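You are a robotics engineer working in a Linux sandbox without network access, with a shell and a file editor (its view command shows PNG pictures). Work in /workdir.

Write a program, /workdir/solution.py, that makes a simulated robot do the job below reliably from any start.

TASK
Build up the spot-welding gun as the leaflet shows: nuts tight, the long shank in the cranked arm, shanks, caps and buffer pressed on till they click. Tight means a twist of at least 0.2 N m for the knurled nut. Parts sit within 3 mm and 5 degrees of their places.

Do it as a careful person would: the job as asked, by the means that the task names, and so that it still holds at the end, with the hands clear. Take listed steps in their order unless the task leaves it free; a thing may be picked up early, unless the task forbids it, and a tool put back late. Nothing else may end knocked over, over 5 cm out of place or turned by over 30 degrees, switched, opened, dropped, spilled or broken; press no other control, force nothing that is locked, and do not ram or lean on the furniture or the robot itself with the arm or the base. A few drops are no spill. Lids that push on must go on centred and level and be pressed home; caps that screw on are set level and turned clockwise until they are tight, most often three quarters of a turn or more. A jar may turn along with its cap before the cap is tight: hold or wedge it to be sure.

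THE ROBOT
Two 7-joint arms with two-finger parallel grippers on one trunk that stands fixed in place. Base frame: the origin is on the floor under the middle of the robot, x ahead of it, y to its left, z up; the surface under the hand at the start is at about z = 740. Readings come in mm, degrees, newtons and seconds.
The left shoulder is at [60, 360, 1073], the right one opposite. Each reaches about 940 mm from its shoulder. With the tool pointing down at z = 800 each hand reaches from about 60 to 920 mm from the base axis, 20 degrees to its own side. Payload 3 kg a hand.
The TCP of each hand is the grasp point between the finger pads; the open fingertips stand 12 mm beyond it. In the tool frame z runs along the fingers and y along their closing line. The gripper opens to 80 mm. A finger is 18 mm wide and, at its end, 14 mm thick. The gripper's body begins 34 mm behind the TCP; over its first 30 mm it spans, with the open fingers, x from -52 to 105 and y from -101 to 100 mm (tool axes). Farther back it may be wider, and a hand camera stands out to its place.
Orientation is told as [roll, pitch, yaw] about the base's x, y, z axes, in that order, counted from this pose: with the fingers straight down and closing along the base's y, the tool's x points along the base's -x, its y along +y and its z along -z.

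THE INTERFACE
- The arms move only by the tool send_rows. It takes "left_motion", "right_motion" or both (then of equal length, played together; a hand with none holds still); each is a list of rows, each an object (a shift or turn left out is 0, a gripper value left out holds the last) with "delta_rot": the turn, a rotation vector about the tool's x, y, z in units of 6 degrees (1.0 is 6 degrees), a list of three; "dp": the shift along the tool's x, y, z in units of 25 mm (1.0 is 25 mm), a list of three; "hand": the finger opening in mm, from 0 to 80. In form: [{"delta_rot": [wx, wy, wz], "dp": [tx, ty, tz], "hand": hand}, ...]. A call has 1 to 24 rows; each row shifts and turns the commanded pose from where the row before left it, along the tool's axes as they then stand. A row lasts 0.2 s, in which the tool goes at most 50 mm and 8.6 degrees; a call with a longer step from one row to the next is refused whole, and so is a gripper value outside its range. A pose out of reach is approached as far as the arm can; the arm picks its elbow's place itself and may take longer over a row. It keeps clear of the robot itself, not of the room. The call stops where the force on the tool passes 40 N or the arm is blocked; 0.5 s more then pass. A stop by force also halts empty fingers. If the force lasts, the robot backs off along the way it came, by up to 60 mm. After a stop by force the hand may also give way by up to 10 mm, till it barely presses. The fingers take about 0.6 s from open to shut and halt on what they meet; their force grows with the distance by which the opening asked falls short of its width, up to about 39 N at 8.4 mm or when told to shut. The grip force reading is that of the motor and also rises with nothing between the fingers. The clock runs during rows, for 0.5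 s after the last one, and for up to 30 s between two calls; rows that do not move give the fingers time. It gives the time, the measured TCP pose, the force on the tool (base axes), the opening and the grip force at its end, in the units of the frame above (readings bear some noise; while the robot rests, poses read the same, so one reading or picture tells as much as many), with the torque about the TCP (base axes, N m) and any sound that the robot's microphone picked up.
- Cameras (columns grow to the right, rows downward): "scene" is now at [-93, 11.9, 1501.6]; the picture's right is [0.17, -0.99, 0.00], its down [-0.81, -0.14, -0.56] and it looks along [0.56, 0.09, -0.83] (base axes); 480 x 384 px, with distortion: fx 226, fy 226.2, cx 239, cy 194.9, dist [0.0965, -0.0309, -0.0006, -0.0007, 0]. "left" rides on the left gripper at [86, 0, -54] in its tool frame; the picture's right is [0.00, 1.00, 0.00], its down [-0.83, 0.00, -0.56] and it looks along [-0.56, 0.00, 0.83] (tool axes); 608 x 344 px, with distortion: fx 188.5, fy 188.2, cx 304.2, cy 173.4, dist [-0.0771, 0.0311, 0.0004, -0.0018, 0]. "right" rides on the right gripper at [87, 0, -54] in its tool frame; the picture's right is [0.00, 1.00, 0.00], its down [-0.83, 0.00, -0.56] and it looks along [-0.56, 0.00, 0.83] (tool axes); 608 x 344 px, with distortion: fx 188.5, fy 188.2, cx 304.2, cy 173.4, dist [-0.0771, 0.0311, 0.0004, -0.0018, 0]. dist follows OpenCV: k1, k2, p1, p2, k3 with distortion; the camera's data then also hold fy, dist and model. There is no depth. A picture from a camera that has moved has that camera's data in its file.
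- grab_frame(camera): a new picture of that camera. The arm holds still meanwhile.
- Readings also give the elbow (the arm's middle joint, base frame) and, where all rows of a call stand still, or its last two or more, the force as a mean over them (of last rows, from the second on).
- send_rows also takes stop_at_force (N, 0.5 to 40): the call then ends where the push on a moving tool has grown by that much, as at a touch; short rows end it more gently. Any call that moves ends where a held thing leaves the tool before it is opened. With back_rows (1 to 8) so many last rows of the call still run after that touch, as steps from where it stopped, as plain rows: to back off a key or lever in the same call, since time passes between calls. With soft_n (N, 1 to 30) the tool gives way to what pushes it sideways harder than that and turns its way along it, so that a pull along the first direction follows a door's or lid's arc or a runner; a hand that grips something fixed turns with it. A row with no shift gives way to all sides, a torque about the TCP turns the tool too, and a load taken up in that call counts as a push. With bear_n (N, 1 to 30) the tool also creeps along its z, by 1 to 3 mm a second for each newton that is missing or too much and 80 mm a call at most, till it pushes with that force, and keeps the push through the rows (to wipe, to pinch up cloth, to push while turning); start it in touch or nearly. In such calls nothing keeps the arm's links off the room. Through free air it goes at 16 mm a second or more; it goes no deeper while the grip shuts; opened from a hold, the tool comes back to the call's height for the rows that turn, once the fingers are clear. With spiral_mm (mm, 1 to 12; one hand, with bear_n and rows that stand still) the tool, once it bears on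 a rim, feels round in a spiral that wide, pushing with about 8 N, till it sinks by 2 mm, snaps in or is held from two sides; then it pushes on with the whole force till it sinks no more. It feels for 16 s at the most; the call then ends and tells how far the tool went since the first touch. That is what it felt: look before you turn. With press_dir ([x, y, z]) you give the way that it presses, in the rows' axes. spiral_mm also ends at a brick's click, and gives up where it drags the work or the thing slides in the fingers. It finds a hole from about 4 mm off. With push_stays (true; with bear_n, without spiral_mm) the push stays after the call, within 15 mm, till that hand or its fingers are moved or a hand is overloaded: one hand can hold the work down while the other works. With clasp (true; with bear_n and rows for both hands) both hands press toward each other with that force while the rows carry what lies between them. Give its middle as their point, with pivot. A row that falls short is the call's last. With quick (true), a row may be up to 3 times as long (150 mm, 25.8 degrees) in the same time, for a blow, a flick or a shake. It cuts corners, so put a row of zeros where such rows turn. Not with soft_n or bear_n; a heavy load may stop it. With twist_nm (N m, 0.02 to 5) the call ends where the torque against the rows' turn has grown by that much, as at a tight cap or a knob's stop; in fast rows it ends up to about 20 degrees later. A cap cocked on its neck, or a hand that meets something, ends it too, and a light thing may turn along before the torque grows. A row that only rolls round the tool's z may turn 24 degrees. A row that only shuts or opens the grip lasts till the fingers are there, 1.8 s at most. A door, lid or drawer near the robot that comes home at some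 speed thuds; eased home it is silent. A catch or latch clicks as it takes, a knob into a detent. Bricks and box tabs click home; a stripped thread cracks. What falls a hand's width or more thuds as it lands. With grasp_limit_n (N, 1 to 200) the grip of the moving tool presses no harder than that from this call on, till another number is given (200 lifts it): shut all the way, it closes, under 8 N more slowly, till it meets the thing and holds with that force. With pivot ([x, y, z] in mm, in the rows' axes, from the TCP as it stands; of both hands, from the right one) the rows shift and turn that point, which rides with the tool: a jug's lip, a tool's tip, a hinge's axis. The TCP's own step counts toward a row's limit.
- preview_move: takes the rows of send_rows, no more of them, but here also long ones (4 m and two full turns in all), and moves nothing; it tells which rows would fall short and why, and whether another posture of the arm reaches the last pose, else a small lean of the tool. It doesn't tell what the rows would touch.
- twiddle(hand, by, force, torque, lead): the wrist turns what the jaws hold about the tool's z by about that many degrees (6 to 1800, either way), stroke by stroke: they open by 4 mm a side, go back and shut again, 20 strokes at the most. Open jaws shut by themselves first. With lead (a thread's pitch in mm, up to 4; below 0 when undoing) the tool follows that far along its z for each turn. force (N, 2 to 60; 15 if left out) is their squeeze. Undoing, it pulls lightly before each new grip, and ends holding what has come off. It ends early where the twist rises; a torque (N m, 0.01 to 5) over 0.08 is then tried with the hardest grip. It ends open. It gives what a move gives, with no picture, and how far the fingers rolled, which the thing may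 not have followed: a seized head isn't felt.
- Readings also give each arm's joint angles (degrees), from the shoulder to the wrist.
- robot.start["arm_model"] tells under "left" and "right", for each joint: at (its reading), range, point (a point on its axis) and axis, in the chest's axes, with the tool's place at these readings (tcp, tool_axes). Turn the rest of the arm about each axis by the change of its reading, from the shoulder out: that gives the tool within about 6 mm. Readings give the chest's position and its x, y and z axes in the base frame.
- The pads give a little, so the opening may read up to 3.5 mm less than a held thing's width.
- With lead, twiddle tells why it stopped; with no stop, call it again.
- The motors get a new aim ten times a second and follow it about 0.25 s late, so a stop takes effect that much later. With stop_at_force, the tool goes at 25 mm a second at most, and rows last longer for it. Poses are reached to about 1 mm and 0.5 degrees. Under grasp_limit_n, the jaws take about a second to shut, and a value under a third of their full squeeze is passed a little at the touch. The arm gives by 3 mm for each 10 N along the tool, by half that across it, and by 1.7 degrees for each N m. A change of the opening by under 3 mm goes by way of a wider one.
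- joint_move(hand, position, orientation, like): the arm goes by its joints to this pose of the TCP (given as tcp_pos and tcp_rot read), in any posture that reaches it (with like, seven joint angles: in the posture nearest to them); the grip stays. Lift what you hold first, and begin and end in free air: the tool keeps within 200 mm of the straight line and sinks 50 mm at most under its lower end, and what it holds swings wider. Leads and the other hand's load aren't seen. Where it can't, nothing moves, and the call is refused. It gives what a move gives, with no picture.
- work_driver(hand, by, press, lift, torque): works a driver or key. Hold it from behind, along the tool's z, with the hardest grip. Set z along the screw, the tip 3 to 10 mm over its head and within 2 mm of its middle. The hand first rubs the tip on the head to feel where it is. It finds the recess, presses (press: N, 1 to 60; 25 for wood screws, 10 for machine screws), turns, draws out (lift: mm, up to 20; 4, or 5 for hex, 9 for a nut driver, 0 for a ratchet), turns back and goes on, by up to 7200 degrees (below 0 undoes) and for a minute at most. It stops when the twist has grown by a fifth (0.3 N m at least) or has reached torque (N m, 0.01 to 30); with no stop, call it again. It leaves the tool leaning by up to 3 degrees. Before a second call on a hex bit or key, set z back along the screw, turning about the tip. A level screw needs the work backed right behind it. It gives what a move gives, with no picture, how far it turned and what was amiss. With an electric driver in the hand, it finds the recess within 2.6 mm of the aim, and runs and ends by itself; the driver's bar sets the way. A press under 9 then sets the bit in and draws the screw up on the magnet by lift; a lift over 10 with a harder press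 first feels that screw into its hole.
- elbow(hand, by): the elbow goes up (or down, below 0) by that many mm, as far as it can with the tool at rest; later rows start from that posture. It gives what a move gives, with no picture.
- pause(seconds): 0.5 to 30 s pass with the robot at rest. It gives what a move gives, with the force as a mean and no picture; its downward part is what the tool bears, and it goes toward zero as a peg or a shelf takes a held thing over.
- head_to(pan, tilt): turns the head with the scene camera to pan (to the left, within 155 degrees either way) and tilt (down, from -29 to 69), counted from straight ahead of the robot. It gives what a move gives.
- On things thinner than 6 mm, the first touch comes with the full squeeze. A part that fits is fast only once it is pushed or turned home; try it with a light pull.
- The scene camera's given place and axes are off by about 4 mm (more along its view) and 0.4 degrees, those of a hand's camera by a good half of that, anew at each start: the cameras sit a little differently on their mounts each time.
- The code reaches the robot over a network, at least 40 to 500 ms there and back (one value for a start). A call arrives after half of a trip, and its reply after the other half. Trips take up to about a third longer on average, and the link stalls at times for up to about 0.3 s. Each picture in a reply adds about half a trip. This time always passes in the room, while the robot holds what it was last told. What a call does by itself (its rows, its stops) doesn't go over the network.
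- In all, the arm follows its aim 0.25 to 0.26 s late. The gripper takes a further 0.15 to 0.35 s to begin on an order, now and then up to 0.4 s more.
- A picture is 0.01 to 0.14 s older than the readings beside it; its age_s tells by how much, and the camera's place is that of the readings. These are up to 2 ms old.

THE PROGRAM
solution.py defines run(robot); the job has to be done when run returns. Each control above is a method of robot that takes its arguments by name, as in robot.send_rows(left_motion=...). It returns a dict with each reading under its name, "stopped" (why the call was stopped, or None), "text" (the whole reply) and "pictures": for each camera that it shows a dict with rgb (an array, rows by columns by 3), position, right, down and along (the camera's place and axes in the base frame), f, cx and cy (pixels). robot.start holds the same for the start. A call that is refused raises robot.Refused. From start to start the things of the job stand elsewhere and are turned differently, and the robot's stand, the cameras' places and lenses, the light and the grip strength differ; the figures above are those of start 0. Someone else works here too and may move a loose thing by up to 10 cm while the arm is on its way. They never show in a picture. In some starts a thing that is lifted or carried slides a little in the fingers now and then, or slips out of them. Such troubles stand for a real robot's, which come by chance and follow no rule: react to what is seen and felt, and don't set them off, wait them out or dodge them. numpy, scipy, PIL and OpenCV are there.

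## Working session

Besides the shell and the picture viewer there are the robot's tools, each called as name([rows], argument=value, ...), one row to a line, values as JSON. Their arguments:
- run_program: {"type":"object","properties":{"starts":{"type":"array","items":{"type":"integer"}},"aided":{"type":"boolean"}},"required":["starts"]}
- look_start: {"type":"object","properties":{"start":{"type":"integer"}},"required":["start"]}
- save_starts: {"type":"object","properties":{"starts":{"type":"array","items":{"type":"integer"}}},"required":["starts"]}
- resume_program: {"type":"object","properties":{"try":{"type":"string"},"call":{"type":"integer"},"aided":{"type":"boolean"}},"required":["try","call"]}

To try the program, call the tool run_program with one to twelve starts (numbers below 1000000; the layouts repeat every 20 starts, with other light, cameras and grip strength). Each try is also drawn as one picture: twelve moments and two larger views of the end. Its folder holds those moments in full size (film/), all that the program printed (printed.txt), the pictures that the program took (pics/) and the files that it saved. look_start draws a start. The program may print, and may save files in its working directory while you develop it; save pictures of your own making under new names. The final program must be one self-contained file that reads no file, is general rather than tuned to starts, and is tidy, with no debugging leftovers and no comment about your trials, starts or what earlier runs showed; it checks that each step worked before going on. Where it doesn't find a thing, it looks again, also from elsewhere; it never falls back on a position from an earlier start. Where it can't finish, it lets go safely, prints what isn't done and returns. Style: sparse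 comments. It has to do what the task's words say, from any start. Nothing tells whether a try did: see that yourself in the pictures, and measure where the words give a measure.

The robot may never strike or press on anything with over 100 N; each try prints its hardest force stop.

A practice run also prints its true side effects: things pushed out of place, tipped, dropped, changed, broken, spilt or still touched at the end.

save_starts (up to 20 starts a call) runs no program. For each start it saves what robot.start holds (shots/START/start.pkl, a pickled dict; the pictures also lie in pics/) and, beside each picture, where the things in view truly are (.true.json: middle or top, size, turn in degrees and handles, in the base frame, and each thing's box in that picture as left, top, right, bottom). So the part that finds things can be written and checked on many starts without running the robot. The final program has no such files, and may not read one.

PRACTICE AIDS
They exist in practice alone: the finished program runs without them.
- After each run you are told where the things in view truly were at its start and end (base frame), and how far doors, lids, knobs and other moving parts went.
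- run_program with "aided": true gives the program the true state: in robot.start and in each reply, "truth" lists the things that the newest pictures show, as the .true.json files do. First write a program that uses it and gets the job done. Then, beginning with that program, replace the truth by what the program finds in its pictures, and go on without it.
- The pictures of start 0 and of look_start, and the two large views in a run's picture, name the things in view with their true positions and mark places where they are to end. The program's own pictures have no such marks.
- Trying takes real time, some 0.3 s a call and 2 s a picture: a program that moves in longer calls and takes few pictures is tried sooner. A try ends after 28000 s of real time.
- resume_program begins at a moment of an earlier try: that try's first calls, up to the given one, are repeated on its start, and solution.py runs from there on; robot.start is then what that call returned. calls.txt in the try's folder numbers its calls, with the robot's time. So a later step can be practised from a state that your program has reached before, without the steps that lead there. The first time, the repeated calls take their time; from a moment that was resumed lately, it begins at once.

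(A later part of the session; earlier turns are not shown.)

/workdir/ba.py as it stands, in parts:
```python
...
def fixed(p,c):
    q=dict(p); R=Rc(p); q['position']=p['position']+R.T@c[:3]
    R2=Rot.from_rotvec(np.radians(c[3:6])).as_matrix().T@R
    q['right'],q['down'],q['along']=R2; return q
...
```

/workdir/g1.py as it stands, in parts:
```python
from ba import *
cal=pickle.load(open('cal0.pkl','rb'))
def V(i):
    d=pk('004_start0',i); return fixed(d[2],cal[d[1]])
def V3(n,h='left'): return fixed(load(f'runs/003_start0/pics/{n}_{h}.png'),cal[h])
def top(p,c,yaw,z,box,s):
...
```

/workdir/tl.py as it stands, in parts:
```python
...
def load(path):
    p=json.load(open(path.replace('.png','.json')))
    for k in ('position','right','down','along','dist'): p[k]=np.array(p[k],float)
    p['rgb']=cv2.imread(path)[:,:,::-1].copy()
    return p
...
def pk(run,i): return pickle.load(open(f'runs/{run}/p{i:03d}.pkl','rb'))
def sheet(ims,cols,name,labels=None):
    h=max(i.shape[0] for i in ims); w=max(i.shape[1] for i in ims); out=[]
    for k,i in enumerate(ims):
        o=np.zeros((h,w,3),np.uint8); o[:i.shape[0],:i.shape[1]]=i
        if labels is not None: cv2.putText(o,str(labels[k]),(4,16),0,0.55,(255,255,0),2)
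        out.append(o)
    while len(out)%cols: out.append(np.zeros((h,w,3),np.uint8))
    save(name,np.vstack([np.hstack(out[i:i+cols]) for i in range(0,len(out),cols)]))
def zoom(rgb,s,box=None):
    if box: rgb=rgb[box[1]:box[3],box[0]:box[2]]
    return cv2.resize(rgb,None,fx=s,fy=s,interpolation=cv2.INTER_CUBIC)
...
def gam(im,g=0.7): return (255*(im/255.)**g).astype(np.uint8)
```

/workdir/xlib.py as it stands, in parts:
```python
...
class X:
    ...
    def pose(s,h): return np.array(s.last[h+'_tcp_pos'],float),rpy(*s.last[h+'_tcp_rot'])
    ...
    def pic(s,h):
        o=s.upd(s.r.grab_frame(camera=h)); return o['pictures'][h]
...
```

View /workdir/v/a.png

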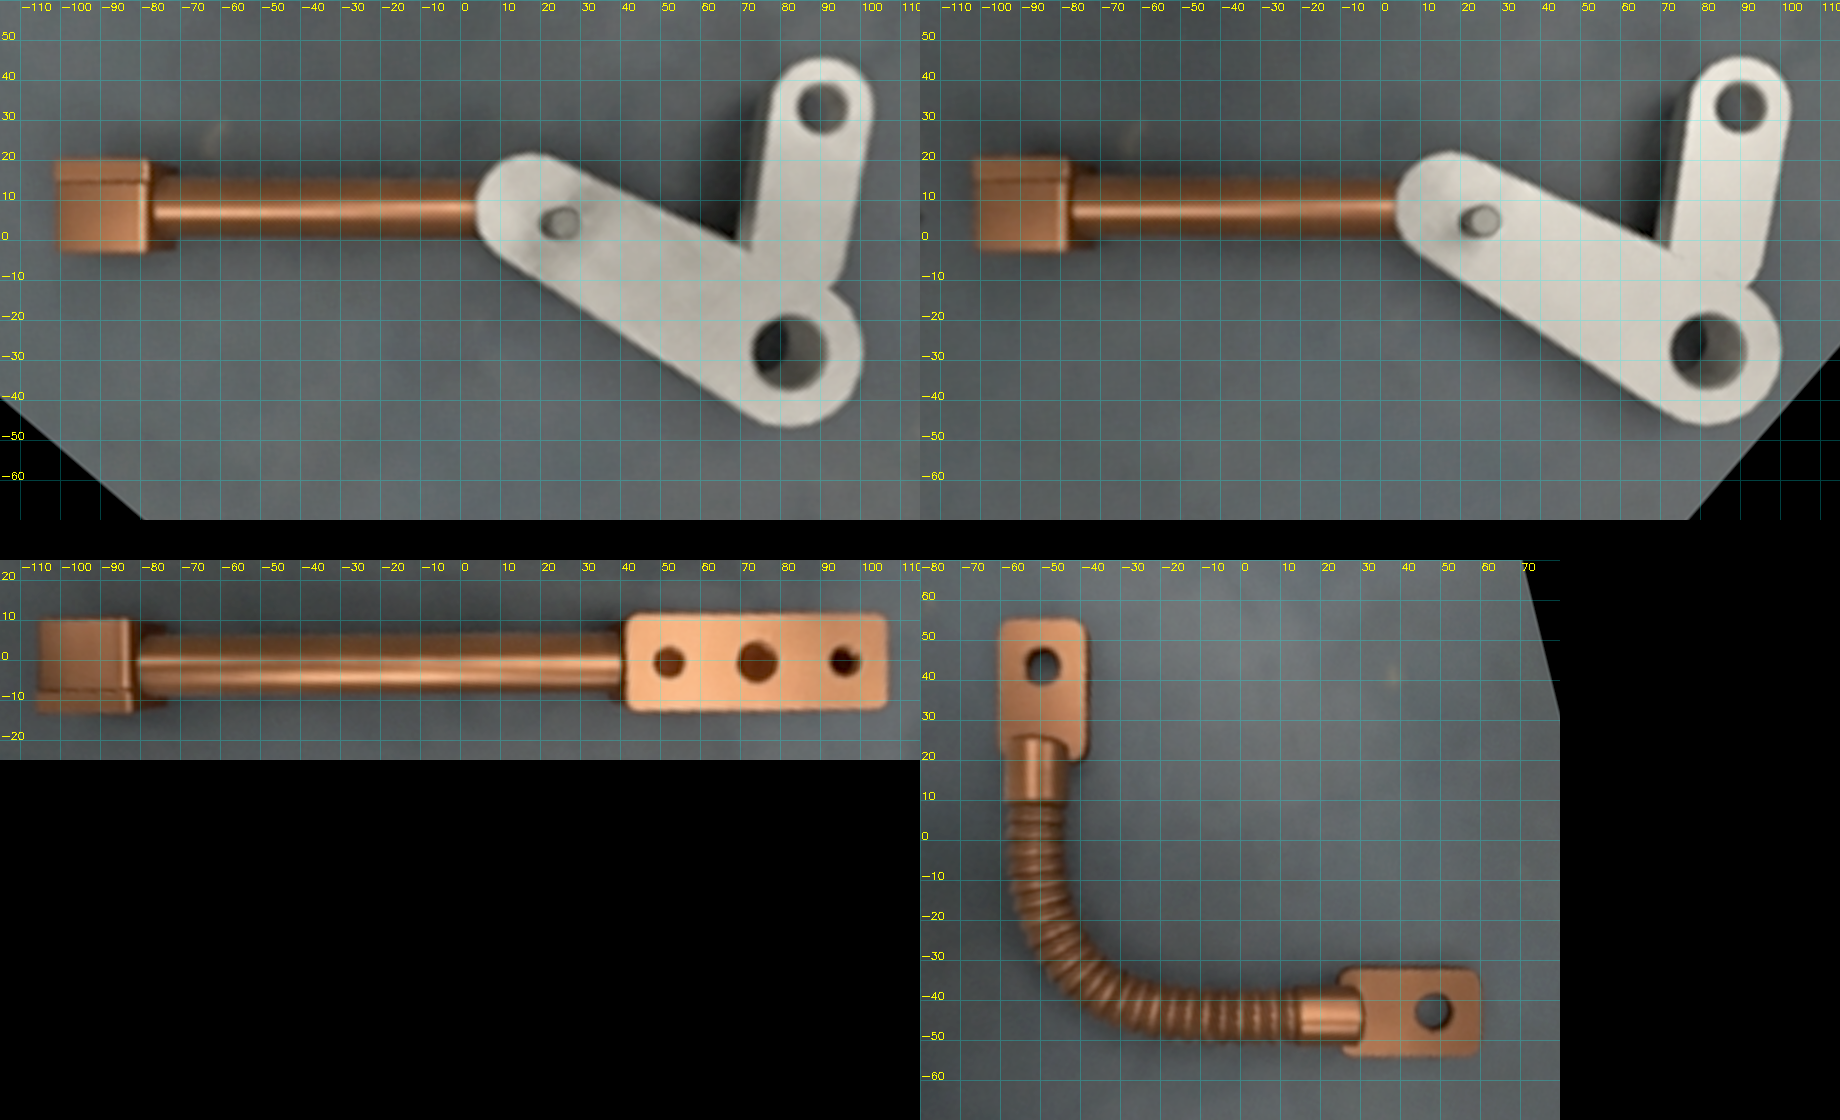

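```bash
mkdir -p /workdir/src; cd /workdir; cat > src/a_geom.py <<'E'
"""Builds up the spot-welding gun in the order of its leaflet. Lengths in mm, angles in degrees."""
import itertools

import cv2
import numpy as np
from scipy.spatial import ConvexHull
from scipy.spatial.transform import Rotation

X, Y, Z = np.eye(3)


# ---------------------------------------------------------------- poses

def shift(*p):
    T = np.eye(4)
    T[:3, 3] = np.ravel(p)
    return T


def turn(axis, angle=1.0):
    T = np.eye(4)
    T[:3, :3] = Rotation.from_rotvec(np.radians(angle) * np.asarray(axis, float)).as_matrix()
    return T


def twist(v):
    return shift(v[:3]) @ turn(v[3:6])


def inv(T):
    out = np.eye(4)
    out[:3, :3] = T[:3, :3].T
    out[:3, 3] = -T[:3, :3].T @ T[:3, 3]
    return out


def apply(T, P):
    return np.asarray(P, float) @ T[:3, :3].T + T[:3, 3]


def rotvec(T):
    return np.degrees(Rotation.from_matrix(T[:3, :3]).as_rotvec())


def norm(v):
    return np.linalg.norm(v, axis=-1)


def unit(v):
    return v / np.maximum(norm(v), 1e-9)[..., None]


def angle_between(a, b):
    return np.degrees(np.arccos(np.clip(unit(a) @ unit(b), -1, 1)))


def heading(v):
    return np.degrees(np.arctan2(v[1], v[0]))


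def wrap(a, period=360):
    return (a + period / 2) % period - period / 2


def turned_about(T, point, axis, angle=1.0):
    return shift(point) @ turn(axis, angle) @ shift(-np.asarray(point, float)) @ T


def between(A, B, t):
    T = A @ turn(rotvec(inv(A) @ B), t)
    T[:3, 3] = (1 - t) * A[:3, 3] + t * B[:3, 3]
    return T


# ---------------------------------------------------------------- shapes made of convex solids

def circle(x, y, r, n=24):
    a = (np.arange(n) + 0.5) * 2 * np.pi / n
    return np.c_[x + r * np.cos(a), y + r * np.sin(a)]


def prism(outline, z0, z1):
    return np.vstack([np.c_[outline, np.full(len(outline), z)] for z in (z0, z1)])


def box(x0, x1, y0, y1, z0, z1, r=0):
    corners = itertools.product((x0 + r, x1 - r), (y0 + r, y1 - r))
    return prism(np.vstack([circle(x, y, r, 16) if r else [(x, y)] for x, y in corners]), z0, z1)


def post(x, y, r, z0, z1):
    return prism(circle(x, y, r), z0, z1)


def lathe(*profile):
    return np.vstack([np.c_[circle(0, 0, r), np.full(24, z)] for r, z in profile])


def rod(a, b, r):
    a, b = np.array(a, float), np.array(b, float)
    w = unit(b - a)
    u = unit(np.cross(w, Z))
    ring = circle(0, 0, r) @ np.array([u, np.cross(w, u)])
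    return np.vstack([a + ring, b + ring])


def hole(centre, r, facing=Z):
    """The rim of a bore, as points, tangents and the normal of the face around it."""
    u = unit(np.cross(facing, (0.3, 0.5, 0.7)))
    ring = circle(0, 0, 1, max(16, int(4 * r))) @ np.array([u, np.cross(facing, u)])
    return centre + r * ring, np.cross(facing, ring), np.tile(facing, (len(ring), 1))


def bore(x, y, r, z0, z1):
    return [hole((x, y, z1), r), hole((x, y, z0), r, -Z)]


def outline_mark(corners, spacing=2.5):
    corners = np.array(corners, float)
    P, T = [], []
    for a, b in zip(corners, np.roll(corners, -1, 0)):
        n = int(norm(b - a) / spacing)
        P.append(a + np.outer((np.arange(n) + 0.5) / n, b - a))
        T.append(np.tile(unit(b - a), (n, 1)))
    return np.vstack(P), np.vstack(T), np.tile(Z, (sum(map(len, P)), 1))


class Solid:
    """A convex hull with its face planes and points sampled along its edges."""

    def __init__(self, points, paint=None, spacing=2.0, edges=True):
        hull = ConvexHull(points)
        self.paint = paint
        self.points = hull.points[hull.vertices]
        self.centre = (self.points.min(0) + self.points.max(0)) / 2
        self.radius = norm(self.points - self.centre).max()
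        self.planes = np.unique(hull.equations.round(5), axis=0)
        normals, rows = hull.equations[:, :3], []
        for i, k in itertools.product(range(len(normals)), range(3)):
            j = hull.neighbors[i, k]
            if j > i and normals[i] @ normals[j] < 0.9999:
                a, b = hull.points[np.delete(hull.simplices[i], k)]
                n = max(1, round(norm(b - a) / spacing))
                rest = np.tile(np.r_[unit(b - a), normals[i], normals[j]], (n, 1))
                rows.append(np.c_[a + np.outer((np.arange(n) + 0.5) / n, b - a), rest])
        self.edges = np.vstack(rows)[:None if edges else 0]

    def distance(self, P):
        """Signed distance; outside near a corner it is on the short side."""
        return (P @ self.planes[:, :3].T + self.planes[:, 3]).max(-1)

    def blocks(self, eye, P):
        """Which of the sight lines from eye to the points P pass through the solid."""
        D = P - eye
        t = np.clip(D @ (self.centre - eye) / (D * D).sum(1), 0, 1)
        near = np.flatnonzero(norm(eye + t[:, None] * D - self.centre) < self.radius)
        slope = D[near] @ self.planes[:, :3].T
        slope[np.abs(slope) < 1e-9] = 1e-9
        cut = -(self.planes[:, :3] @ eye + self.planes[:, 3] + 0.15) / slope
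        enter = np.where(slope < 0, cut, 0).max(1, initial=0)
        leave = np.where(slope > 0, cut, 1).min(1, initial=1)
        out = np.zeros(len(P), bool)
        out[near] = enter < leave
        return out


class Shape:
    def __init__(self, solids, marks=()):
        self.solids = solids
        rows = []
        for s in solids:
            keep = np.ones(len(s.edges), bool)
            for other in solids:
                if other is not s:
                    keep &= other.distance(s.edges[:, :3]) > 0.05
            rows.append(s.edges[keep])
        rows += [np.c_[P, T, N, N] for P, T, N in marks]
        self.P, self.T, self.N1, self.N2 = np.split(np.vstack(rows), 4, axis=1)
        facets = (self.N1 * self.N2).sum(1)
        self.crease = (facets < 0.6) | (facets > 0.99995)
        self.points = np.vstack([s.points for s in solids])
        self.centre = (self.points.min(0) + self.points.max(0)) / 2
        self.radius = norm(self.points - self.centre).max()

    def distance(self, P):
        return np.min([s.distance(P) for s in self.solids], 0)

    def blocks(self, eye, P):
        return np.any([s.blocks(eye, P) for s in self.solids], 0)

    def visible_edges(self, eye):
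        sight = eye - self.P
        front1, front2 = (self.N1 * sight).sum(1) > 0, (self.N2 * sight).sum(1) > 0
        index = np.flatnonzero((front1 != front2) | (self.crease & front1))
        return index[~self.blocks(eye, self.P[index])]
E
cat > src/c_view.py <<'E'


# ---------------------------------------------------------------- pictures and model fitting

class View:
    """A picture with its camera. `mount` corrects the camera's given pose."""

    def __init__(self, pic, mount=None, masks=()):
        self.img = cv2.GaussianBlur(np.asarray(pic['rgb'], np.float32), (0, 0), 0.6)
        self.size = np.array(self.img.shape[1::-1])
        self.f = np.array([pic['f'], pic.get('fy', pic['f'])], float)
        self.c = np.array([pic['cx'], pic['cy']], float)
        self.dist = np.array(pic.get('dist', np.zeros(5)), float)
        u, _, v = np.linalg.svd(np.array([pic['right'], pic['down'], pic['along']], float).T)
        self.given = shift(pic['position'])
        self.given[:3, :3] = u @ v
        self.T = self.given if mount is None else self.given @ mount
        self.masks = list(masks)

    @property
    def eye(self):
        return self.T[:3, 3]

    def pixels(self, C):
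        """Pixels of points given in the camera's frame."""
        xy = C[..., :2] / np.maximum(C[..., 2:], 0.2 * norm(C)[..., None])
        k1, k2, p1, p2, k3 = self.dist
        x, y, r2 = xy[..., 0], xy[..., 1], np.minimum((xy ** 2).sum(-1), 4.5)
        g = 1 + r2 * (k1 + r2 * (k2 + r2 * k3))
        bent = [x * g + 2 * p1 * x * y + p2 * (r2 + 2 * x * x), y * g + p1 * (r2 + 2 * y * y) + 2 * p2 * x * y]
        return np.stack(bent, -1) * self.f + self.c

    def project(self, P):
        return self.pixels(apply(inv(self.T), P))

    def rays(self, uv):
        K = np.array([[self.f[0], 0, self.c[0]], [0, self.f[1], self.c[1]], [0, 0, 1]])
        uv = np.asarray(uv, float).reshape(-1, 1, 2)
        xy = cv2.undistortPointsIter(uv, K, self.dist, None, None, (3, 30, 1e-6)).reshape(-1, 2)
        return unit(np.c_[xy, np.ones(len(xy))] @ self.T[:3, :3].T)

    def on_level(self, uv, z):
        d = self.rays(uv)
        return self.eye + d * ((z - self.eye[2]) / np.minimum(d[:, 2], -0.02))[:, None]

    def sample(self, uv, img=None):
        uv = np.asarray(uv, np.float32)
        img = self.img if img is None else img
        flat = uv.reshape(len(uv), -1, 2)
        out = cv2.remap(img, flat[..., 0], flat[..., 1], cv2.INTER_LINEAR, borderMode=cv2.BORDER_REPLICATE)
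        return out.reshape(uv.shape[:-1] + img.shape[2:])

    def sees(self, P, others=(), border=3):
        """Which points lie in the picture with none of the (shape, pose) pairs in front of them."""
        uv = self.project(P)
        ok = ((uv > border) & (uv < self.size - 1 - border)).all(1) & ((P - self.eye) @ self.T[:3, 2] > 10)
        for shape, T in self.masks + list(others):
            if ok.any():
                back = inv(T)
                ok[ok] = ~shape.blocks(apply(back, self.eye), apply(back, P[ok]))
        return ok

    def edge_profiles(self, P, T, reach):
        """Colour contrast across the model's edges, at half-pixel steps out to +-reach."""
        uv = self.project(P)
        along = unit(self.project(P + 0.2 * T) - uv)
        across = along[:, ::-1] * (1, -1)
        steps = np.arange(-2 * reach - 2, 2 * reach + 3) / 2
        line = uv[:, None] + steps[:, None] * across[:, None]
        colour = np.mean([self.sample(line + k * along[:, None]) for k in (-1, 0, 1)], 0)
        slope = norm(colour[:, 2:] - colour[:, :-2])
        return uv, across, steps[1:-1], slope, slope / (norm(colour.mean(1))[:, None] + 40)

    def find_edges(self, P, T, reach):
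        """For each model edge point: the pixel of the likeliest picture edge, its normal and a weight."""
        uv, across, steps, slope, contrast = self.edge_profiles(P, T, reach)
        peak = (slope[:, 1:-1] >= slope[:, :-2]) & (slope[:, 1:-1] > slope[:, 2:])
        strength = contrast[:, 1:-1] / (contrast[:, 1:-1] + 0.12) * peak
        k = (strength * np.exp(-0.5 * (steps[1:-1] / reach) ** 2)).argmax(1)
        i = np.arange(len(P))
        a, b, c = slope[i, k], slope[i, k + 1], slope[i, k + 2]
        offset = steps[k + 1] + 0.25 * np.clip((a - c) / np.minimum(a - 2 * b + c, -1e-6), -1, 1)
        return uv + offset[:, None] * across, across, np.maximum(strength[i, k] - 0.1, 0)


def seen_edges(view, shape, T, others=(), most=500):
    index = shape.visible_edges(apply(inv(T), view.eye))
    index = index[view.sees(apply(T, shape.P[index]), others)]
    return index[np.linspace(0, len(index) - 1, min(most, len(index))).astype(int)]


def align(scene, spread, reaches, others=()):
    """Fits parameters so that model edges fall on picture edges.

    scene(x) lists (view, camera pose, shape, pose); spread is the prior's width for each parameter.
    """
    x = np.zeros(len(spread))
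    prior = np.diag(1 / np.asarray(spread, float) ** 2)
    for reach in reaches:
        found = []
        for view, camera, shape, T in scene(x):
            view.T = camera
            index = seen_edges(view, shape, T, others)
            edges = len(index) and view.find_edges(apply(T, shape.P[index]), shape.T[index] @ T[:3, :3].T, reach)
            found.append((index, edges))
        if sum(len(index) for index, _ in found) < 10:
            break

        def misfit(x):
            return np.concatenate([((view.pixels(apply(inv(camera) @ T, shape.P[index])) - e[0]) * e[1]).sum(1)
                                   for (view, camera, shape, T), (index, e) in zip(scene(x), found) if e])

        weight = np.concatenate([e[2] for _, e in found if e])
        r = misfit(x)
        J = np.transpose([(misfit(x + 0.01 * d) - r) / 0.01 for d in np.eye(len(x))])
        step = np.zeros(len(x))
        for _ in range(6):
            w = weight / (1 + ((r + J @ step) / (0.3 * reach)) ** 2)
            step = -np.linalg.solve(J.T @ (J * w[:, None]) + prior, J.T @ (w * r) + prior @ x)
        x = x + step
    return x


def fit(views, shape, T, spread, reaches=(4, 3, 2, 1.5, 1.5), others=(), about=None):
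    """Refines a pose. spread: the doubt in x, y, z and in the turns about them; 0 keeps one fixed."""
    spread = np.asarray(spread, float)
    free = np.flatnonzero(spread)
    frame = shift(apply(T, shape.centre)) if about is None else about
    local = inv(frame) @ T

    def posed(x):
        v = np.zeros(6)
        v[free] = x
        return frame @ twist(v) @ local

    return posed(align(lambda x: [(v, v.T, shape, posed(x)) for v in views], spread[free], reaches, others))


def edge_score(views, shape, T, others=()):
    """The share of the model's edges that the pictures confirm, and how many were in sight."""
    hits = []
    for view in views:
        index = seen_edges(view, shape, T, others)
        if len(index):
            P = apply(T, shape.P[index])
            uv, across, weight = view.find_edges(P, shape.T[index] @ T[:3, :3].T, 2)
            hits.append(np.minimum(weight / 0.25, 1) * np.exp(-(norm(uv - view.project(P)) / 0.9) ** 2))
    return (np.concatenate(hits).mean(), sum(map(len, hits))) if hits else (0.0, 0)
E
cat > dev.py <<'E'
import glob as _g,pickle,json,sys,time
for _f in sorted(_g.glob('/workdir/src/[a-y]_*.py')): exec(compile(open(_f).read(),_f,'exec'))
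from tl import load,save,sheet,zoom,gam,pk,grid
np.set_printoptions(precision=2,suppress=True,linewidth=170)
def overlay(view,items,s=4,box=None,others=(),g=0.7,pad=14):
    pts=[]
    for shape,T in items:
        idx=seen_edges(view,shape,T,others,5000); pts.append(view.project(apply(T,shape.P[idx])))
    allp=np.vstack(pts)
    if box is None:
        if not len(allp): return np.zeros((10,10,3),np.uint8)
        box=np.r_[np.maximum(allp.min(0)-pad,0),np.minimum(allp.max(0)+pad,view.size)].astype(int)
    im=gam(zoom(np.clip(view.img,0,255).astype(np.uint8),s,list(box)),g)
    for k,uv in enumerate(pts):
        for p in (uv-box[:2]+.5)*s-.5: cv2.circle(im,(int(p[0]*8),int(p[1]*8)),8,[(0,255,0),(0,255,255),(255,0,255),(255,255,0)][k%4],-1,cv2.LINE_AA,3)
    return im
E
cat > g2.py <<'E'
from dev import *
cal=pickle.load(open('cal0.pkl','rb'))
def V(i):
    d=pk('004_start0',i); v=View(d[2],twist(cal[d[1]])); v.hand=d[1]; v.size=np.array([608,218]); return v
def V3(n,h='left'):
    v=View(load(f'runs/003_start0/pics/{n}_{h}.png'),twist(cal[h])); v.hand=h; v.size=np.array([608,218]); return v
FV=[V(i) for i in list(range(1,8))+list(range(25,30))]+[V3(n) for n in ('032','034','036','039','041','043','045','048','050','052','054','057')]
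def refine(views,make,p0,T,name='',others=(),reaches=(3,2,1.5,1.5),fixed=()):
    "fit the dimensions of make(*p) by coordinate-free finite differences on vertex motion"
    p=np.array(p0,float)
    for reach in reaches:
        sh=make(*p); J=[];r=[];w=[]
        moved=[]
        for d in np.eye(len(p)):
            s2=make(*(p+0.02*d))
            from scipy.spatial import cKDTree
            dd,k=cKDTree(np.c_[s2.P,s2.N1+s2.N2]).query(np.c_[sh.P,sh.N1+sh.N2]); m=(s2.P[k]-sh.P); m[dd>0.1]=0; moved.append(m/0.02)
        for v in views:
            idx=seen_edges(v,sh,T,others)
            if not len(idx): continue
            P=apply(T,sh.P[idx]); uv,ac,we=v.find_edges(P,sh.T[idx]@T[:3,:3].T,reach); u0=v.project(P)
            r.append(((u0-uv)*ac).sum(1)); w.append(we)
            J.append(np.array([((v.project(P+0.01*m[idx]@T[:3,:3].T)-u0)*ac).sum(1)/0.01 for m in moved]).T)
        J=np.vstack(J);r=np.concatenate(r);w0=np.concatenate(w);st=np.zeros(len(p))
        J[:,list(fixed)]=0
        for _ in range(8):
            w=w0/(1+((r+J@st)/(0.3*reach))**2); st=-np.linalg.solve(J.T@(J*w[:,None])+np.eye(len(p))*0.05,J.T@(w*r))
        p+=st
    print(f'{name:10s}',p.round(2).tolist(),'score %.2f %d'%edge_score(views,make(*p),T,others))
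    return p
S=lambda *a,marks=():Shape([Solid(x) for x in a],marks)
E
cat > /tmp/t.py <<'E'
from g2 import *
G=shift(495.9,89.4,740)@turn(Z,-90)
parts=[box(-146,171,-122,87,0,8),box(-60,167,-118,83,8,18,10),box(86,163,-114,-36,18,71,4),box(-41,86,-113,-87,18,32),box(25,86,-67,-41,18,53),
post(0,0,15,18,28),post(64,0,15,18,27),post(0,0,6,28,66),post(64,0,6,28,66),post(0,0,4,66,84),post(64,0,4,66,84),post(-6,-100,4,32,79),post(39,-54,4,53,72),post(8,62,10,33,43),post(-44.5,66.5,3,18,46),
box(-50,-34,-57,-41,18,54),box(-136,-120,-108,-92,8,37),box(-136,-120,28,44,8,36),box(62,72,44,80,18,56),box(152,162,44,80,18,56),rod((72,62,38),(152,62,38),15),rod((18,62,38),(62,62,38),4)]
sh=S(*parts,marks=[outline_mark([(101,-94,72),(148,-94,72),(148,-53,72),(101,-53,72)])])
sheet([overlay(FV[i],[(sh,G)],2.6,(130,0,500,220)) for i in (0,3,5,6,9,15)],2,'v/a.png')
E
PYTHONPATH=. python3 /tmp/t.py
```

```text
Traceback (most recent call last):
  File "/tmp/t.py", line 1, in <module>
    from g2 import *
  File "/workdir/g2.py", line 1, in <module>
    from dev import *
  File "/workdir/dev.py", line 2, in <module>
    for _f in sorted(_g.glob('/workdir/src/[a-y]_*.py')): exec(compile(open(_f).read(),_f,'exec'))
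                                                          ~~~~^^^^^^^^^^^^^^^^^^^^^^^^^^^^^^^^^^^^
  File "/workdir/src/a_geom.py", line 4, in <module>
    import cv2
ModuleNotFoundError: No module named 'cv2'
```

View /workdir/v/a.png

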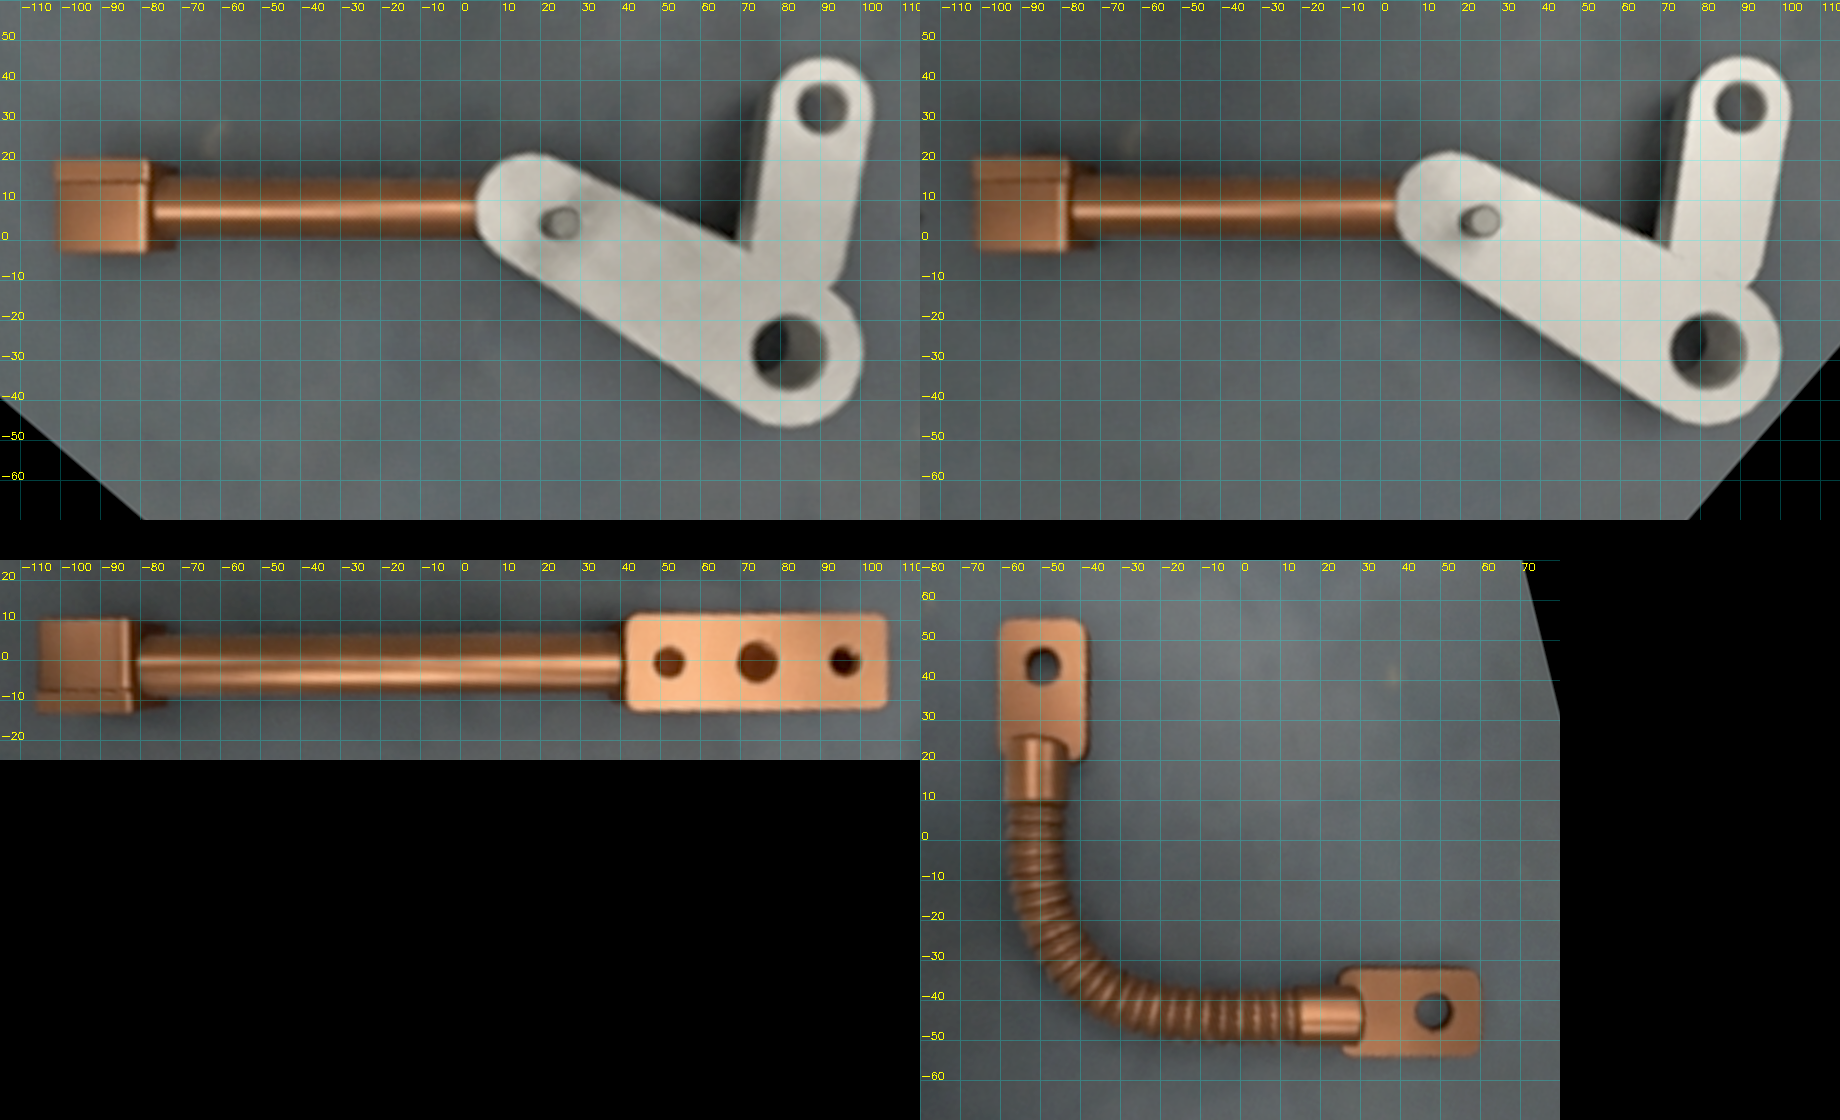

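```bash
cd /workdir; cat > g3.py <<'E'
from g2 import *
G=shift(495.9,89.4,740)@turn(Z,-90)
D=dict(base=(box,(-146,171,-122,87,0,8)),sub=(lambda *a:box(*a,10),(-60,167,-118,83,8,18)),trafo=(lambda *a:box(*a,4),(86,163,-114,-36,18,71)),bar=(box,(-41,86,-113,-87,18,32)),term=(box,(25,86,-67,-41,18,53)),
col1=(post,(0,0,15,18,28)),col2=(post,(64,0,15,18,27)),p1=(post,(0,0,6,28,66)),p2=(post,(64,0,6,28,66)),s1=(post,(0,0,4,66,84)),s2=(post,(64,0,4,66,84)),mid=(post,(-6,-100,4,32,79)),d1=(post,(16,-100,3,32,62)),d2=(post,(-28,-100,3,32,62)),ts=(post,(39,-54,4,53,72)),eye=(post,(8,62,10,33,43)),peg=(post,(-44.5,66.5,3,18,46)),
r1=(box,(-50,-34,-57,-41,18,54)),r2=(box,(-136,-120,-108,-92,8,37)),r3=(box,(-136,-120,28,44,8,36)),c1=(box,(62,72,44,80,18,56)),c2=(box,(152,162,44,80,18,56)),cyl=(lambda y,z,r:rod((72,y,z),(152,y,z),r),(62,38,15)),rod=(lambda y,z,r:rod((18,y,z),(62,y,z),r),(62,38,4)))
for it in range(2):
  for k,(f,p) in D.items():
    oth=S(*[f2(*p2) for k2,(f2,p2) in D.items() if k2!=k])
    if it==0:
        import io,contextlib
        with contextlib.redirect_stdout(io.StringIO()): p=refine(FV,lambda *a:S(f(*a)),p,G,k,[(oth,G)],(4,3,2))
    else: p=refine(FV,lambda *a:S(f(*a)),p,G,k,[(oth,G)],(2,1.5,1.5))
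    D[k]=(f,p)
lab=lambda x0,x1,y0,y1,z:S(box(x0+9,x0+10,y0+9,y0+10,50,51),marks=[outline_mark([(x0,y0,z),(x1,y0,z),(x1,y1,z),(x0,y1,z)])])
p=refine(FV,lab,(101,148,-94,-53,72),G,'label')
sh=S(*[f(*p) for f,p in D.values()])
sheet([overlay(FV[i],[(sh,G),(lab(*p),G)],2.6,(130,0,500,220)) for i in (0,3,5,6,9,15)],2,'v/a.png')
E
time python3 g3.py
```

```text
base       [-145.41, 169.43, -121.85, 86.9, 6.72, 7.74] score 0.79 5012
sub        [-61.63, 165.4, -116.82, 83.18, 6.96, 19.03] score 0.66 4279
trafo      [87.34, 159.92, -113.42, -36.23, 18.01, 69.01] score 0.52 2915
bar        [-39.93, 83.33, -113.12, -87.45, 17.99, 34.18] score 0.67 3188
term       [25.03, 82.8, -66.75, -41.52, 17.92, 54.17] score 0.65 2714
col1       [-0.13, -0.14, 14.16, 18.0, 28.22] score 0.70 1037
col2       [63.85, 0.45, 14.81, 18.0, 29.08] score 0.65 1033
p1         [-0.15, -0.18, 5.86, 27.99, 70.37] score 0.61 1254
p2         [63.57, -0.07, 5.84, 27.96, 69.42] score 0.65 1180
s1         [-0.19, -0.04, 2.89, 66.0, 84.62] score 0.61 753
s2         [63.49, -0.05, 2.8, 65.99, 84.73] score 0.64 680
mid        [-6.41, -100.15, 3.51, 32.03, 80.09] score 0.59 1282
d1         [16.2, -100.15, 1.28, 32.0, 63.82] score 0.51 1018
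d2         [-27.78, -100.96, 1.95, 32.0, 62.09] score 0.48 1015
ts         [37.57, -54.24, 2.95, 52.99, 74.65] score 0.61 745
eye        [7.86, 61.83, 10.62, 43.11, 43.36] score 0.79 598
peg        [-44.04, 65.99, 2.56, 18.0, 46.59] score 0.53 780
r1         [-49.93, -34.3, -57.79, -40.28, 18.0, 54.39] score 0.64 1934
r2         [-135.82, -120.09, -109.14, -91.27, 8.13, 36.62] score 0.57 1576
r3         [-135.81, -119.99, 26.8, 44.42, 9.7, 36.94] score 0.62 1529
c1         [59.24, 72.14, 43.86, 79.81, 18.03, 55.22] score 0.55 1573
c2         [146.53, 160.78, 43.77, 79.14, 18.03, 57.9] score 0.64 1229
cyl        [65.67, 34.22, 16.58] score 0.55 993
rod        [60.6, 41.33, 2.03] score 0.82 913
label      [100.74, 146.92, -93.91, -53.8, 71.8] score 0.55 1138
real	0m48.529s
user	0m48.035s
sys	0m0.411s
```

View /workdir/v/a.png

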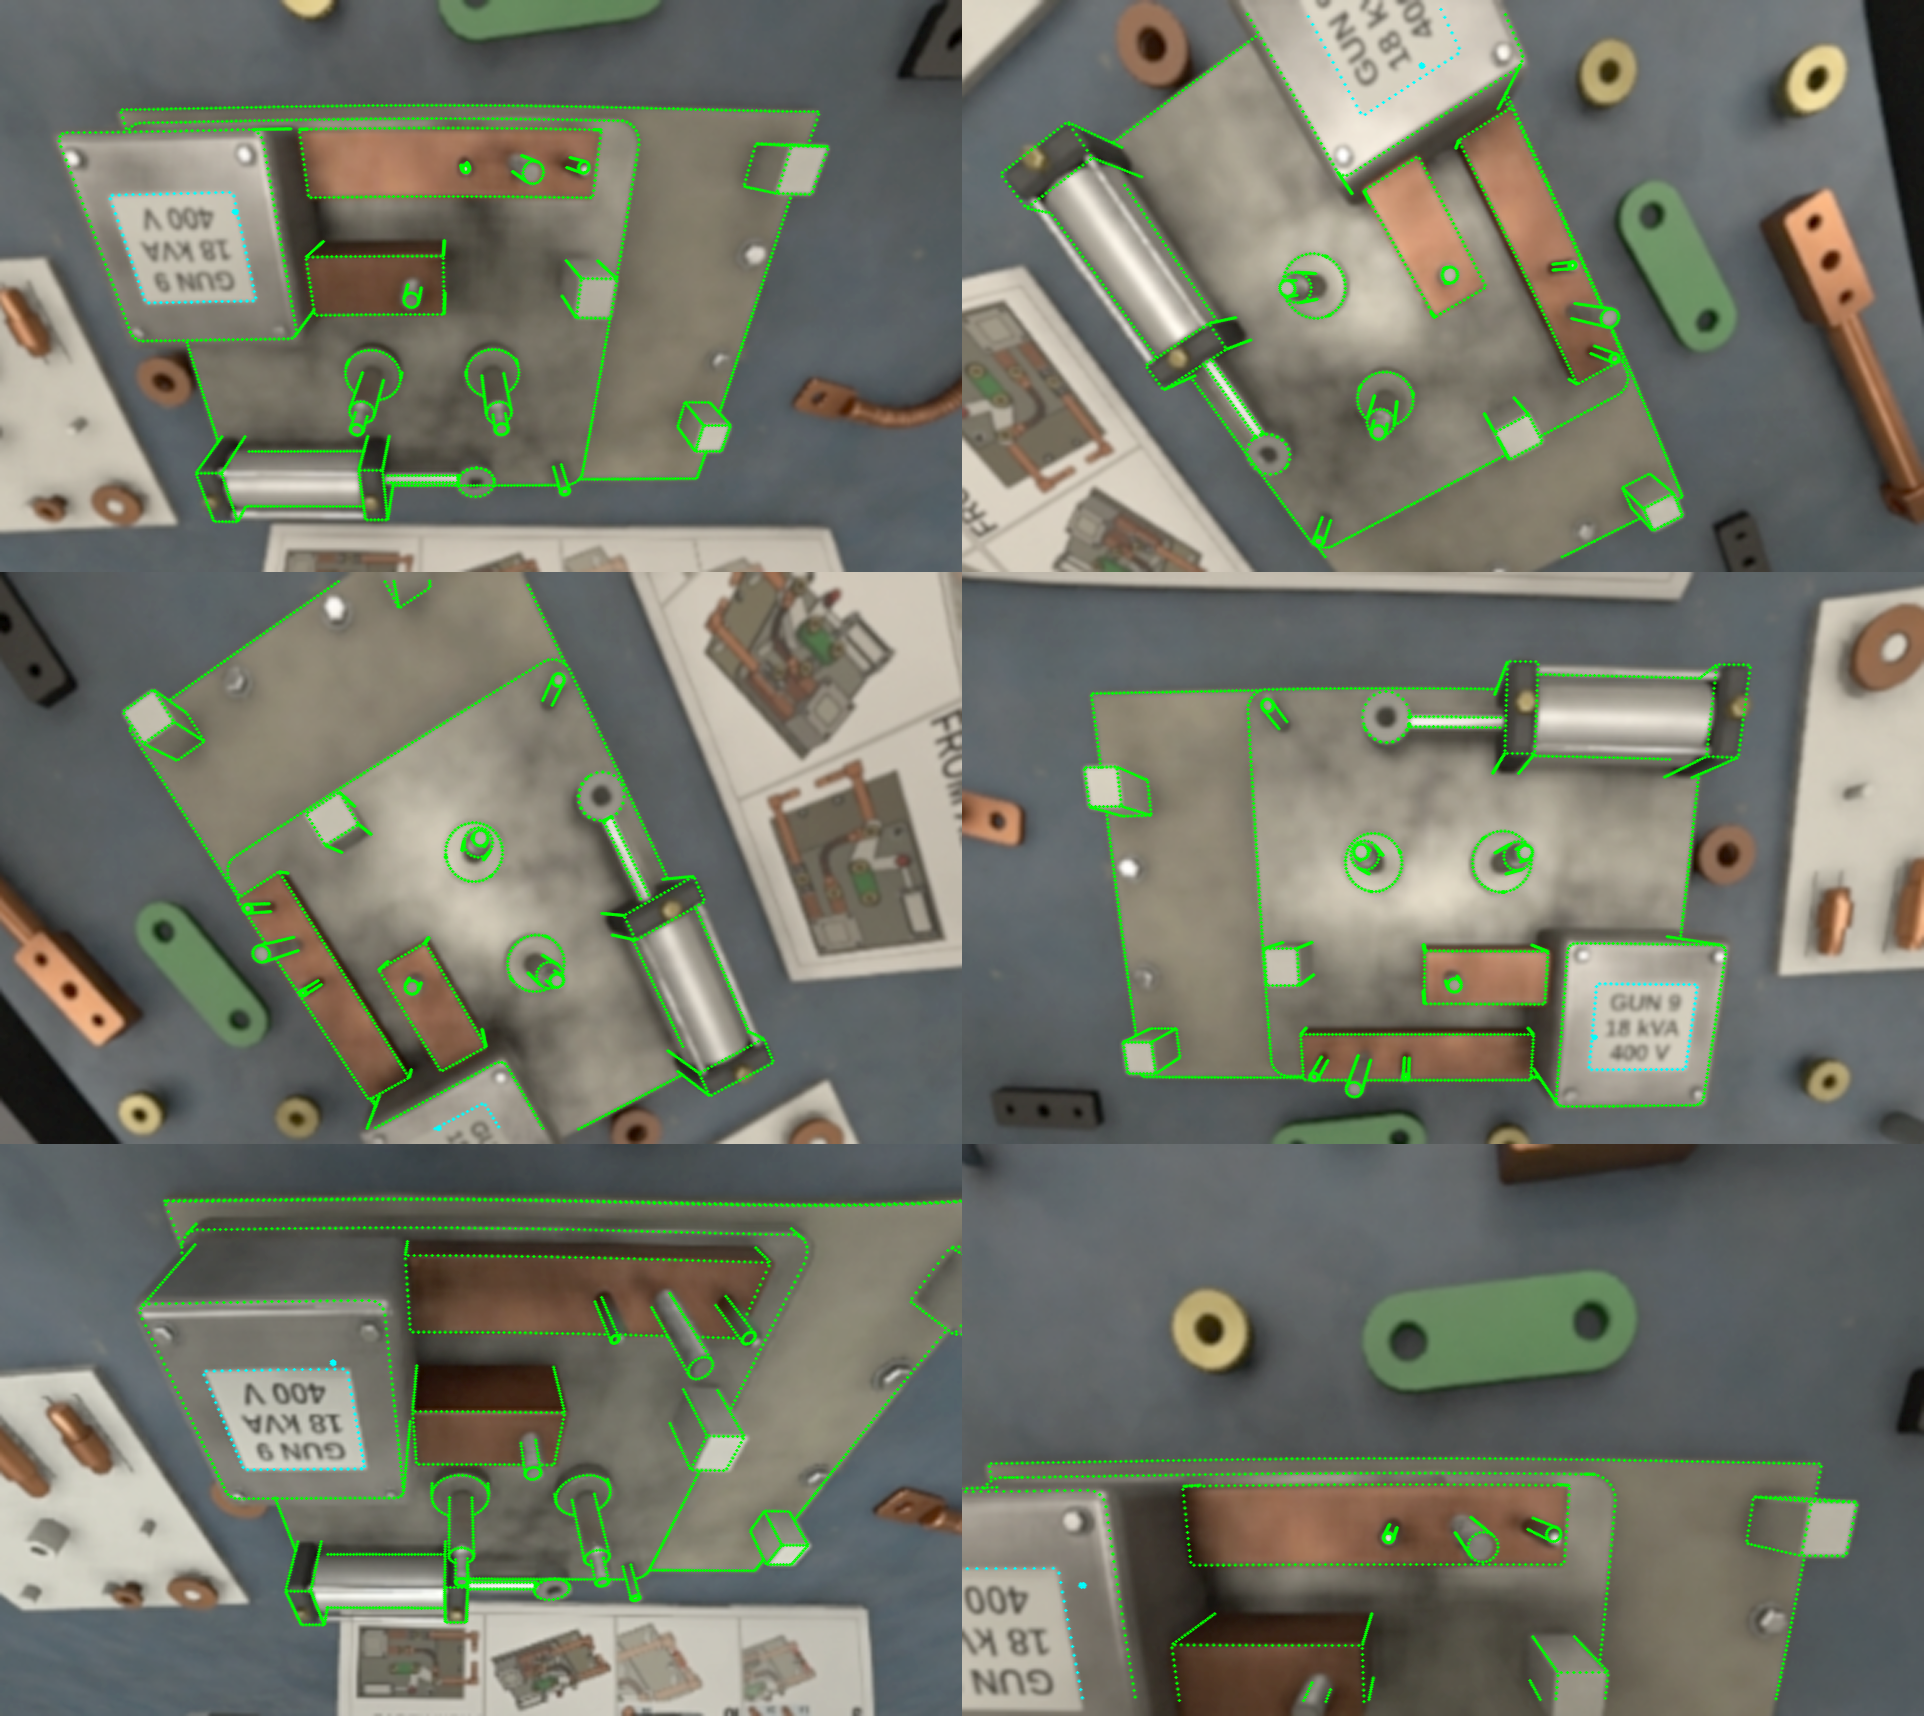

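```bash
cd /workdir; cat > g4.py <<'E'
from g2 import *
ims=[]
def VV(*i): return [V(k) for k in i]
def do(name,views,make,p,T,spread=(3,3,0,0,0,3),show=(0,1),s=4):
    T=fit(views,make(*p),T,spread)
    for i in range(2):
        import io,contextlib
        with contextlib.redirect_stdout(io.StringIO()): p=refine(views,make,p,T,name,reaches=(2,1.5))
        T=fit(views,make(*p),T,spread,(1.5,1.5))
    p=refine(views,make,p,T,name,reaches=(1.5,))
    print('     at',T[:3,3],heading(T[:3,0]).round(2))
    for k in show:
        im=overlay(views[k],[(make(*p),T)],s,pad=6); f=min(1,460/max(im.shape[:2])); ims.append(cv2.resize(im,None,fx=f,fy=f,interpolation=cv2.INTER_AREA))
    return p,T
at=lambda x,y,z,a=0:shift(x,y,z)@turn(Z,a)
def crank(rh,re,rl,bh,bl,zt,zl,hx0,hx1,hy0,hy1,rt,sx,sy,ex):
    return S(prism(np.vstack([circle(0,0,rh),circle(ex,36,re)]),0,zt),prism(np.vstack([circle(0,0,rl),circle(8,62,rl)]),zl,zt-0.1),rod((hx1-1,36,10),(ex,36,10),rt),box(hx0,hx1,hy0,hy1,0,20),post(sx,sy,4,zt-1,40),
      marks=[hole((0,0,zt),bh),hole((8,62,zt),bl)])
do('crank',VV(8,9,10,11,12,13),crank,(18,14,12.5,9.5,6.5,20,10,-184,-160,24,48,8,-59,32,-64),at(482,562,740,-139)@shift(82,-27.5,0),show=(0,3))
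def arm(x0,x1,w,hx0,hx1,hw,rt,b1,b2,d,h):
    return S(box(x0,x1,-w,w,0,h,2.5),rod((hx1-1,0,10),(x0+1,0,10),rt),box(hx0,hx1,-hw,hw,0,h),marks=[hole((0,0,h),b1),hole((d,0,h),b2),hole((-d,0,h),b2)])
do('arm',VV(19,20,21,18,17),arm,(-33,33,12,-178,-156,12,8,5,4,22,20),at(257,215,740,-83)@shift(74,0,0))
do('clamp',VV(17,18,20),lambda l,w,h,b1,b2,d:S(box(-l,l,-w,w,0,h,2.5),marks=[hole((0,0,h),b1),hole((d,0,h),b2),hole((-d,0,h),b2)]),(33,12,10,5,4,22),at(352,302,740,-92))
do('green',VV(23,24,19)+[V3('039')],lambda r,h,b,d:S(prism(np.vstack([circle(d,0,r),circle(-d,0,r)]),0,h),marks=[hole((d,0,h),b),hole((-d,0,h),b)]),(16,10,6.5,32),at(331,111,740,-83))
def shunt(b,h,w,l0,l1,zc,rc,rb,dx,dy):
    arc=[(-98+0.,86-33),(-98,40),(-97,27),(-91.5,14.5),(-82.5,5.5),(-70,1),(-55,0),(-33,0)]
    return S(box(-l1,l0,-w,w,0,h,3),box(dx-w,dx+w,dy-l1,dy+l0,0,h,3),rod((-19,0,zc),(-33,0,zc),rc),rod((dx,dy-19,zc),(dx,dy-33,zc),rc),*[rod((*a,zc),(*c,zc),rb) for a,c in zip(arc,arc[1:])],marks=[hole((0,0,h),b),hole((dx,dy,h),b)])
do('shunt',VV(14,15,16),shunt,(4.8,4,11,12,23,7,7.5,7,-98,86),at(485,353,740,166)@shift(48.3,-43,0))
rs=(3,3,0,0,0,0)
do('nut',VV(43,44),lambda r,h,b:S(post(0,0,r,0,h),marks=[hole((0,0,h),b)]),(13,15,4.7),at(275,-273,740),rs,s=8)
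do('sleeve',VV(41,42),lambda r,h,b:S(post(0,0,r,0,h),marks=[hole((0,0,h),b)]),(10,30,6.7),at(337,-248,740),rs,s=8)
do('buffer',VV(39,40),lambda r,h,r2:S(lathe((r,0),(r,h-2),(r2,h))),(9,19,7.5),at(395,-393,740),rs,s=8)
do('pin',VV(45,46),lambda r,h,h0,r2:S(post(0,0,r,h0,h),post(0,0,r2,0,h0+1)),(9,38,26,3.5),at(274,-68,740),rs,s=8)
bush=lambda r,h,h0,r2,b:S(post(0,0,r,h0,h),post(0,0,r2,0,h0+1),marks=[hole((0,0,h),b)])
do('bush',VV(38)+[V3('063','right'),V3('036'),V3('043')],bush,(15,24,20,9,6.7),at(502,-93,740),rs,s=8)
do('sbush',VV(36,37,35),bush,(10,14,10,6,4.3),at(601,-211,748),rs,s=8)
do('washer',VV(36,37,35),lambda r,h0,h,b:S(post(0,0,r,h0,h),marks=[hole((0,0,h),b)]),(17,0,5,6.8),at(599,-163,755),rs,s=8)
sheet(ims,4,'v/a.png')
E
time python3 g4.py
```

```text
crank      [18.61, 14.0, 12.34, 9.64, 6.43, 19.97, 10.02, -185.11, -162.05, 24.22, 47.59, 7.85, -59.42, 32.01, -64.84] score 0.74 2559
     at [401.21 529.26 740.  ] -139.41
arm        [-32.36, 32.7, 11.95, -177.66, -157.31, 11.92, 7.9, 4.96, 3.78, 21.92, 19.33] score 0.73 1096
     at [265.71 141.19 740.  ] -82.73
clamp      [32.78, 11.88, 9.58, 5.14, 3.85, 22.02] score 0.68 415
     at [351.5  301.18 740.  ] -91.74
green      [15.93, 9.22, 6.47, 31.86] score 0.80 735
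     at [330.93 109.87 740.  ] -83.18
shunt      [4.84, 4.5, 10.56, 11.55, 23.0, 5.83, 7.25, 6.52, -97.92, 85.69] score 0.65 1255
     at [448.57 406.52 740.  ] 165.94
nut        [12.39, 13.74, 5.22] score 0.66 172
     at [ 273.94 -272.65  740.  ] 0.0
sleeve     [9.69, 29.83, 6.53] score 0.70 141
     at [ 336.22 -247.78  740.  ] 0.0
buffer     [9.0, 19.3, 6.82] score 0.91 66
     at [ 394.73 -392.49  740.  ] 0.0
pin        [8.88, 37.92, 27.83, 3.91] score 0.80 99
     at [272.81 -67.34 740.  ] 0.0
bush       [14.79, 23.98, 20.03, 8.28, 6.23] score 0.69 442
     at [501.92 -92.95 740.  ] 0.0
sbush      [10.11, 13.59, 10.16, 5.34, 4.47] score 0.79 176
     at [ 600.95 -210.99  748.  ] 0.0
washer     [17.14, 1.17, 4.64, 6.8] score 0.81 289
     at [ 598.05 -161.96  755.  ] 0.0
real	0m21.895s
user	0m21.725s
sys	0m0.322s
```

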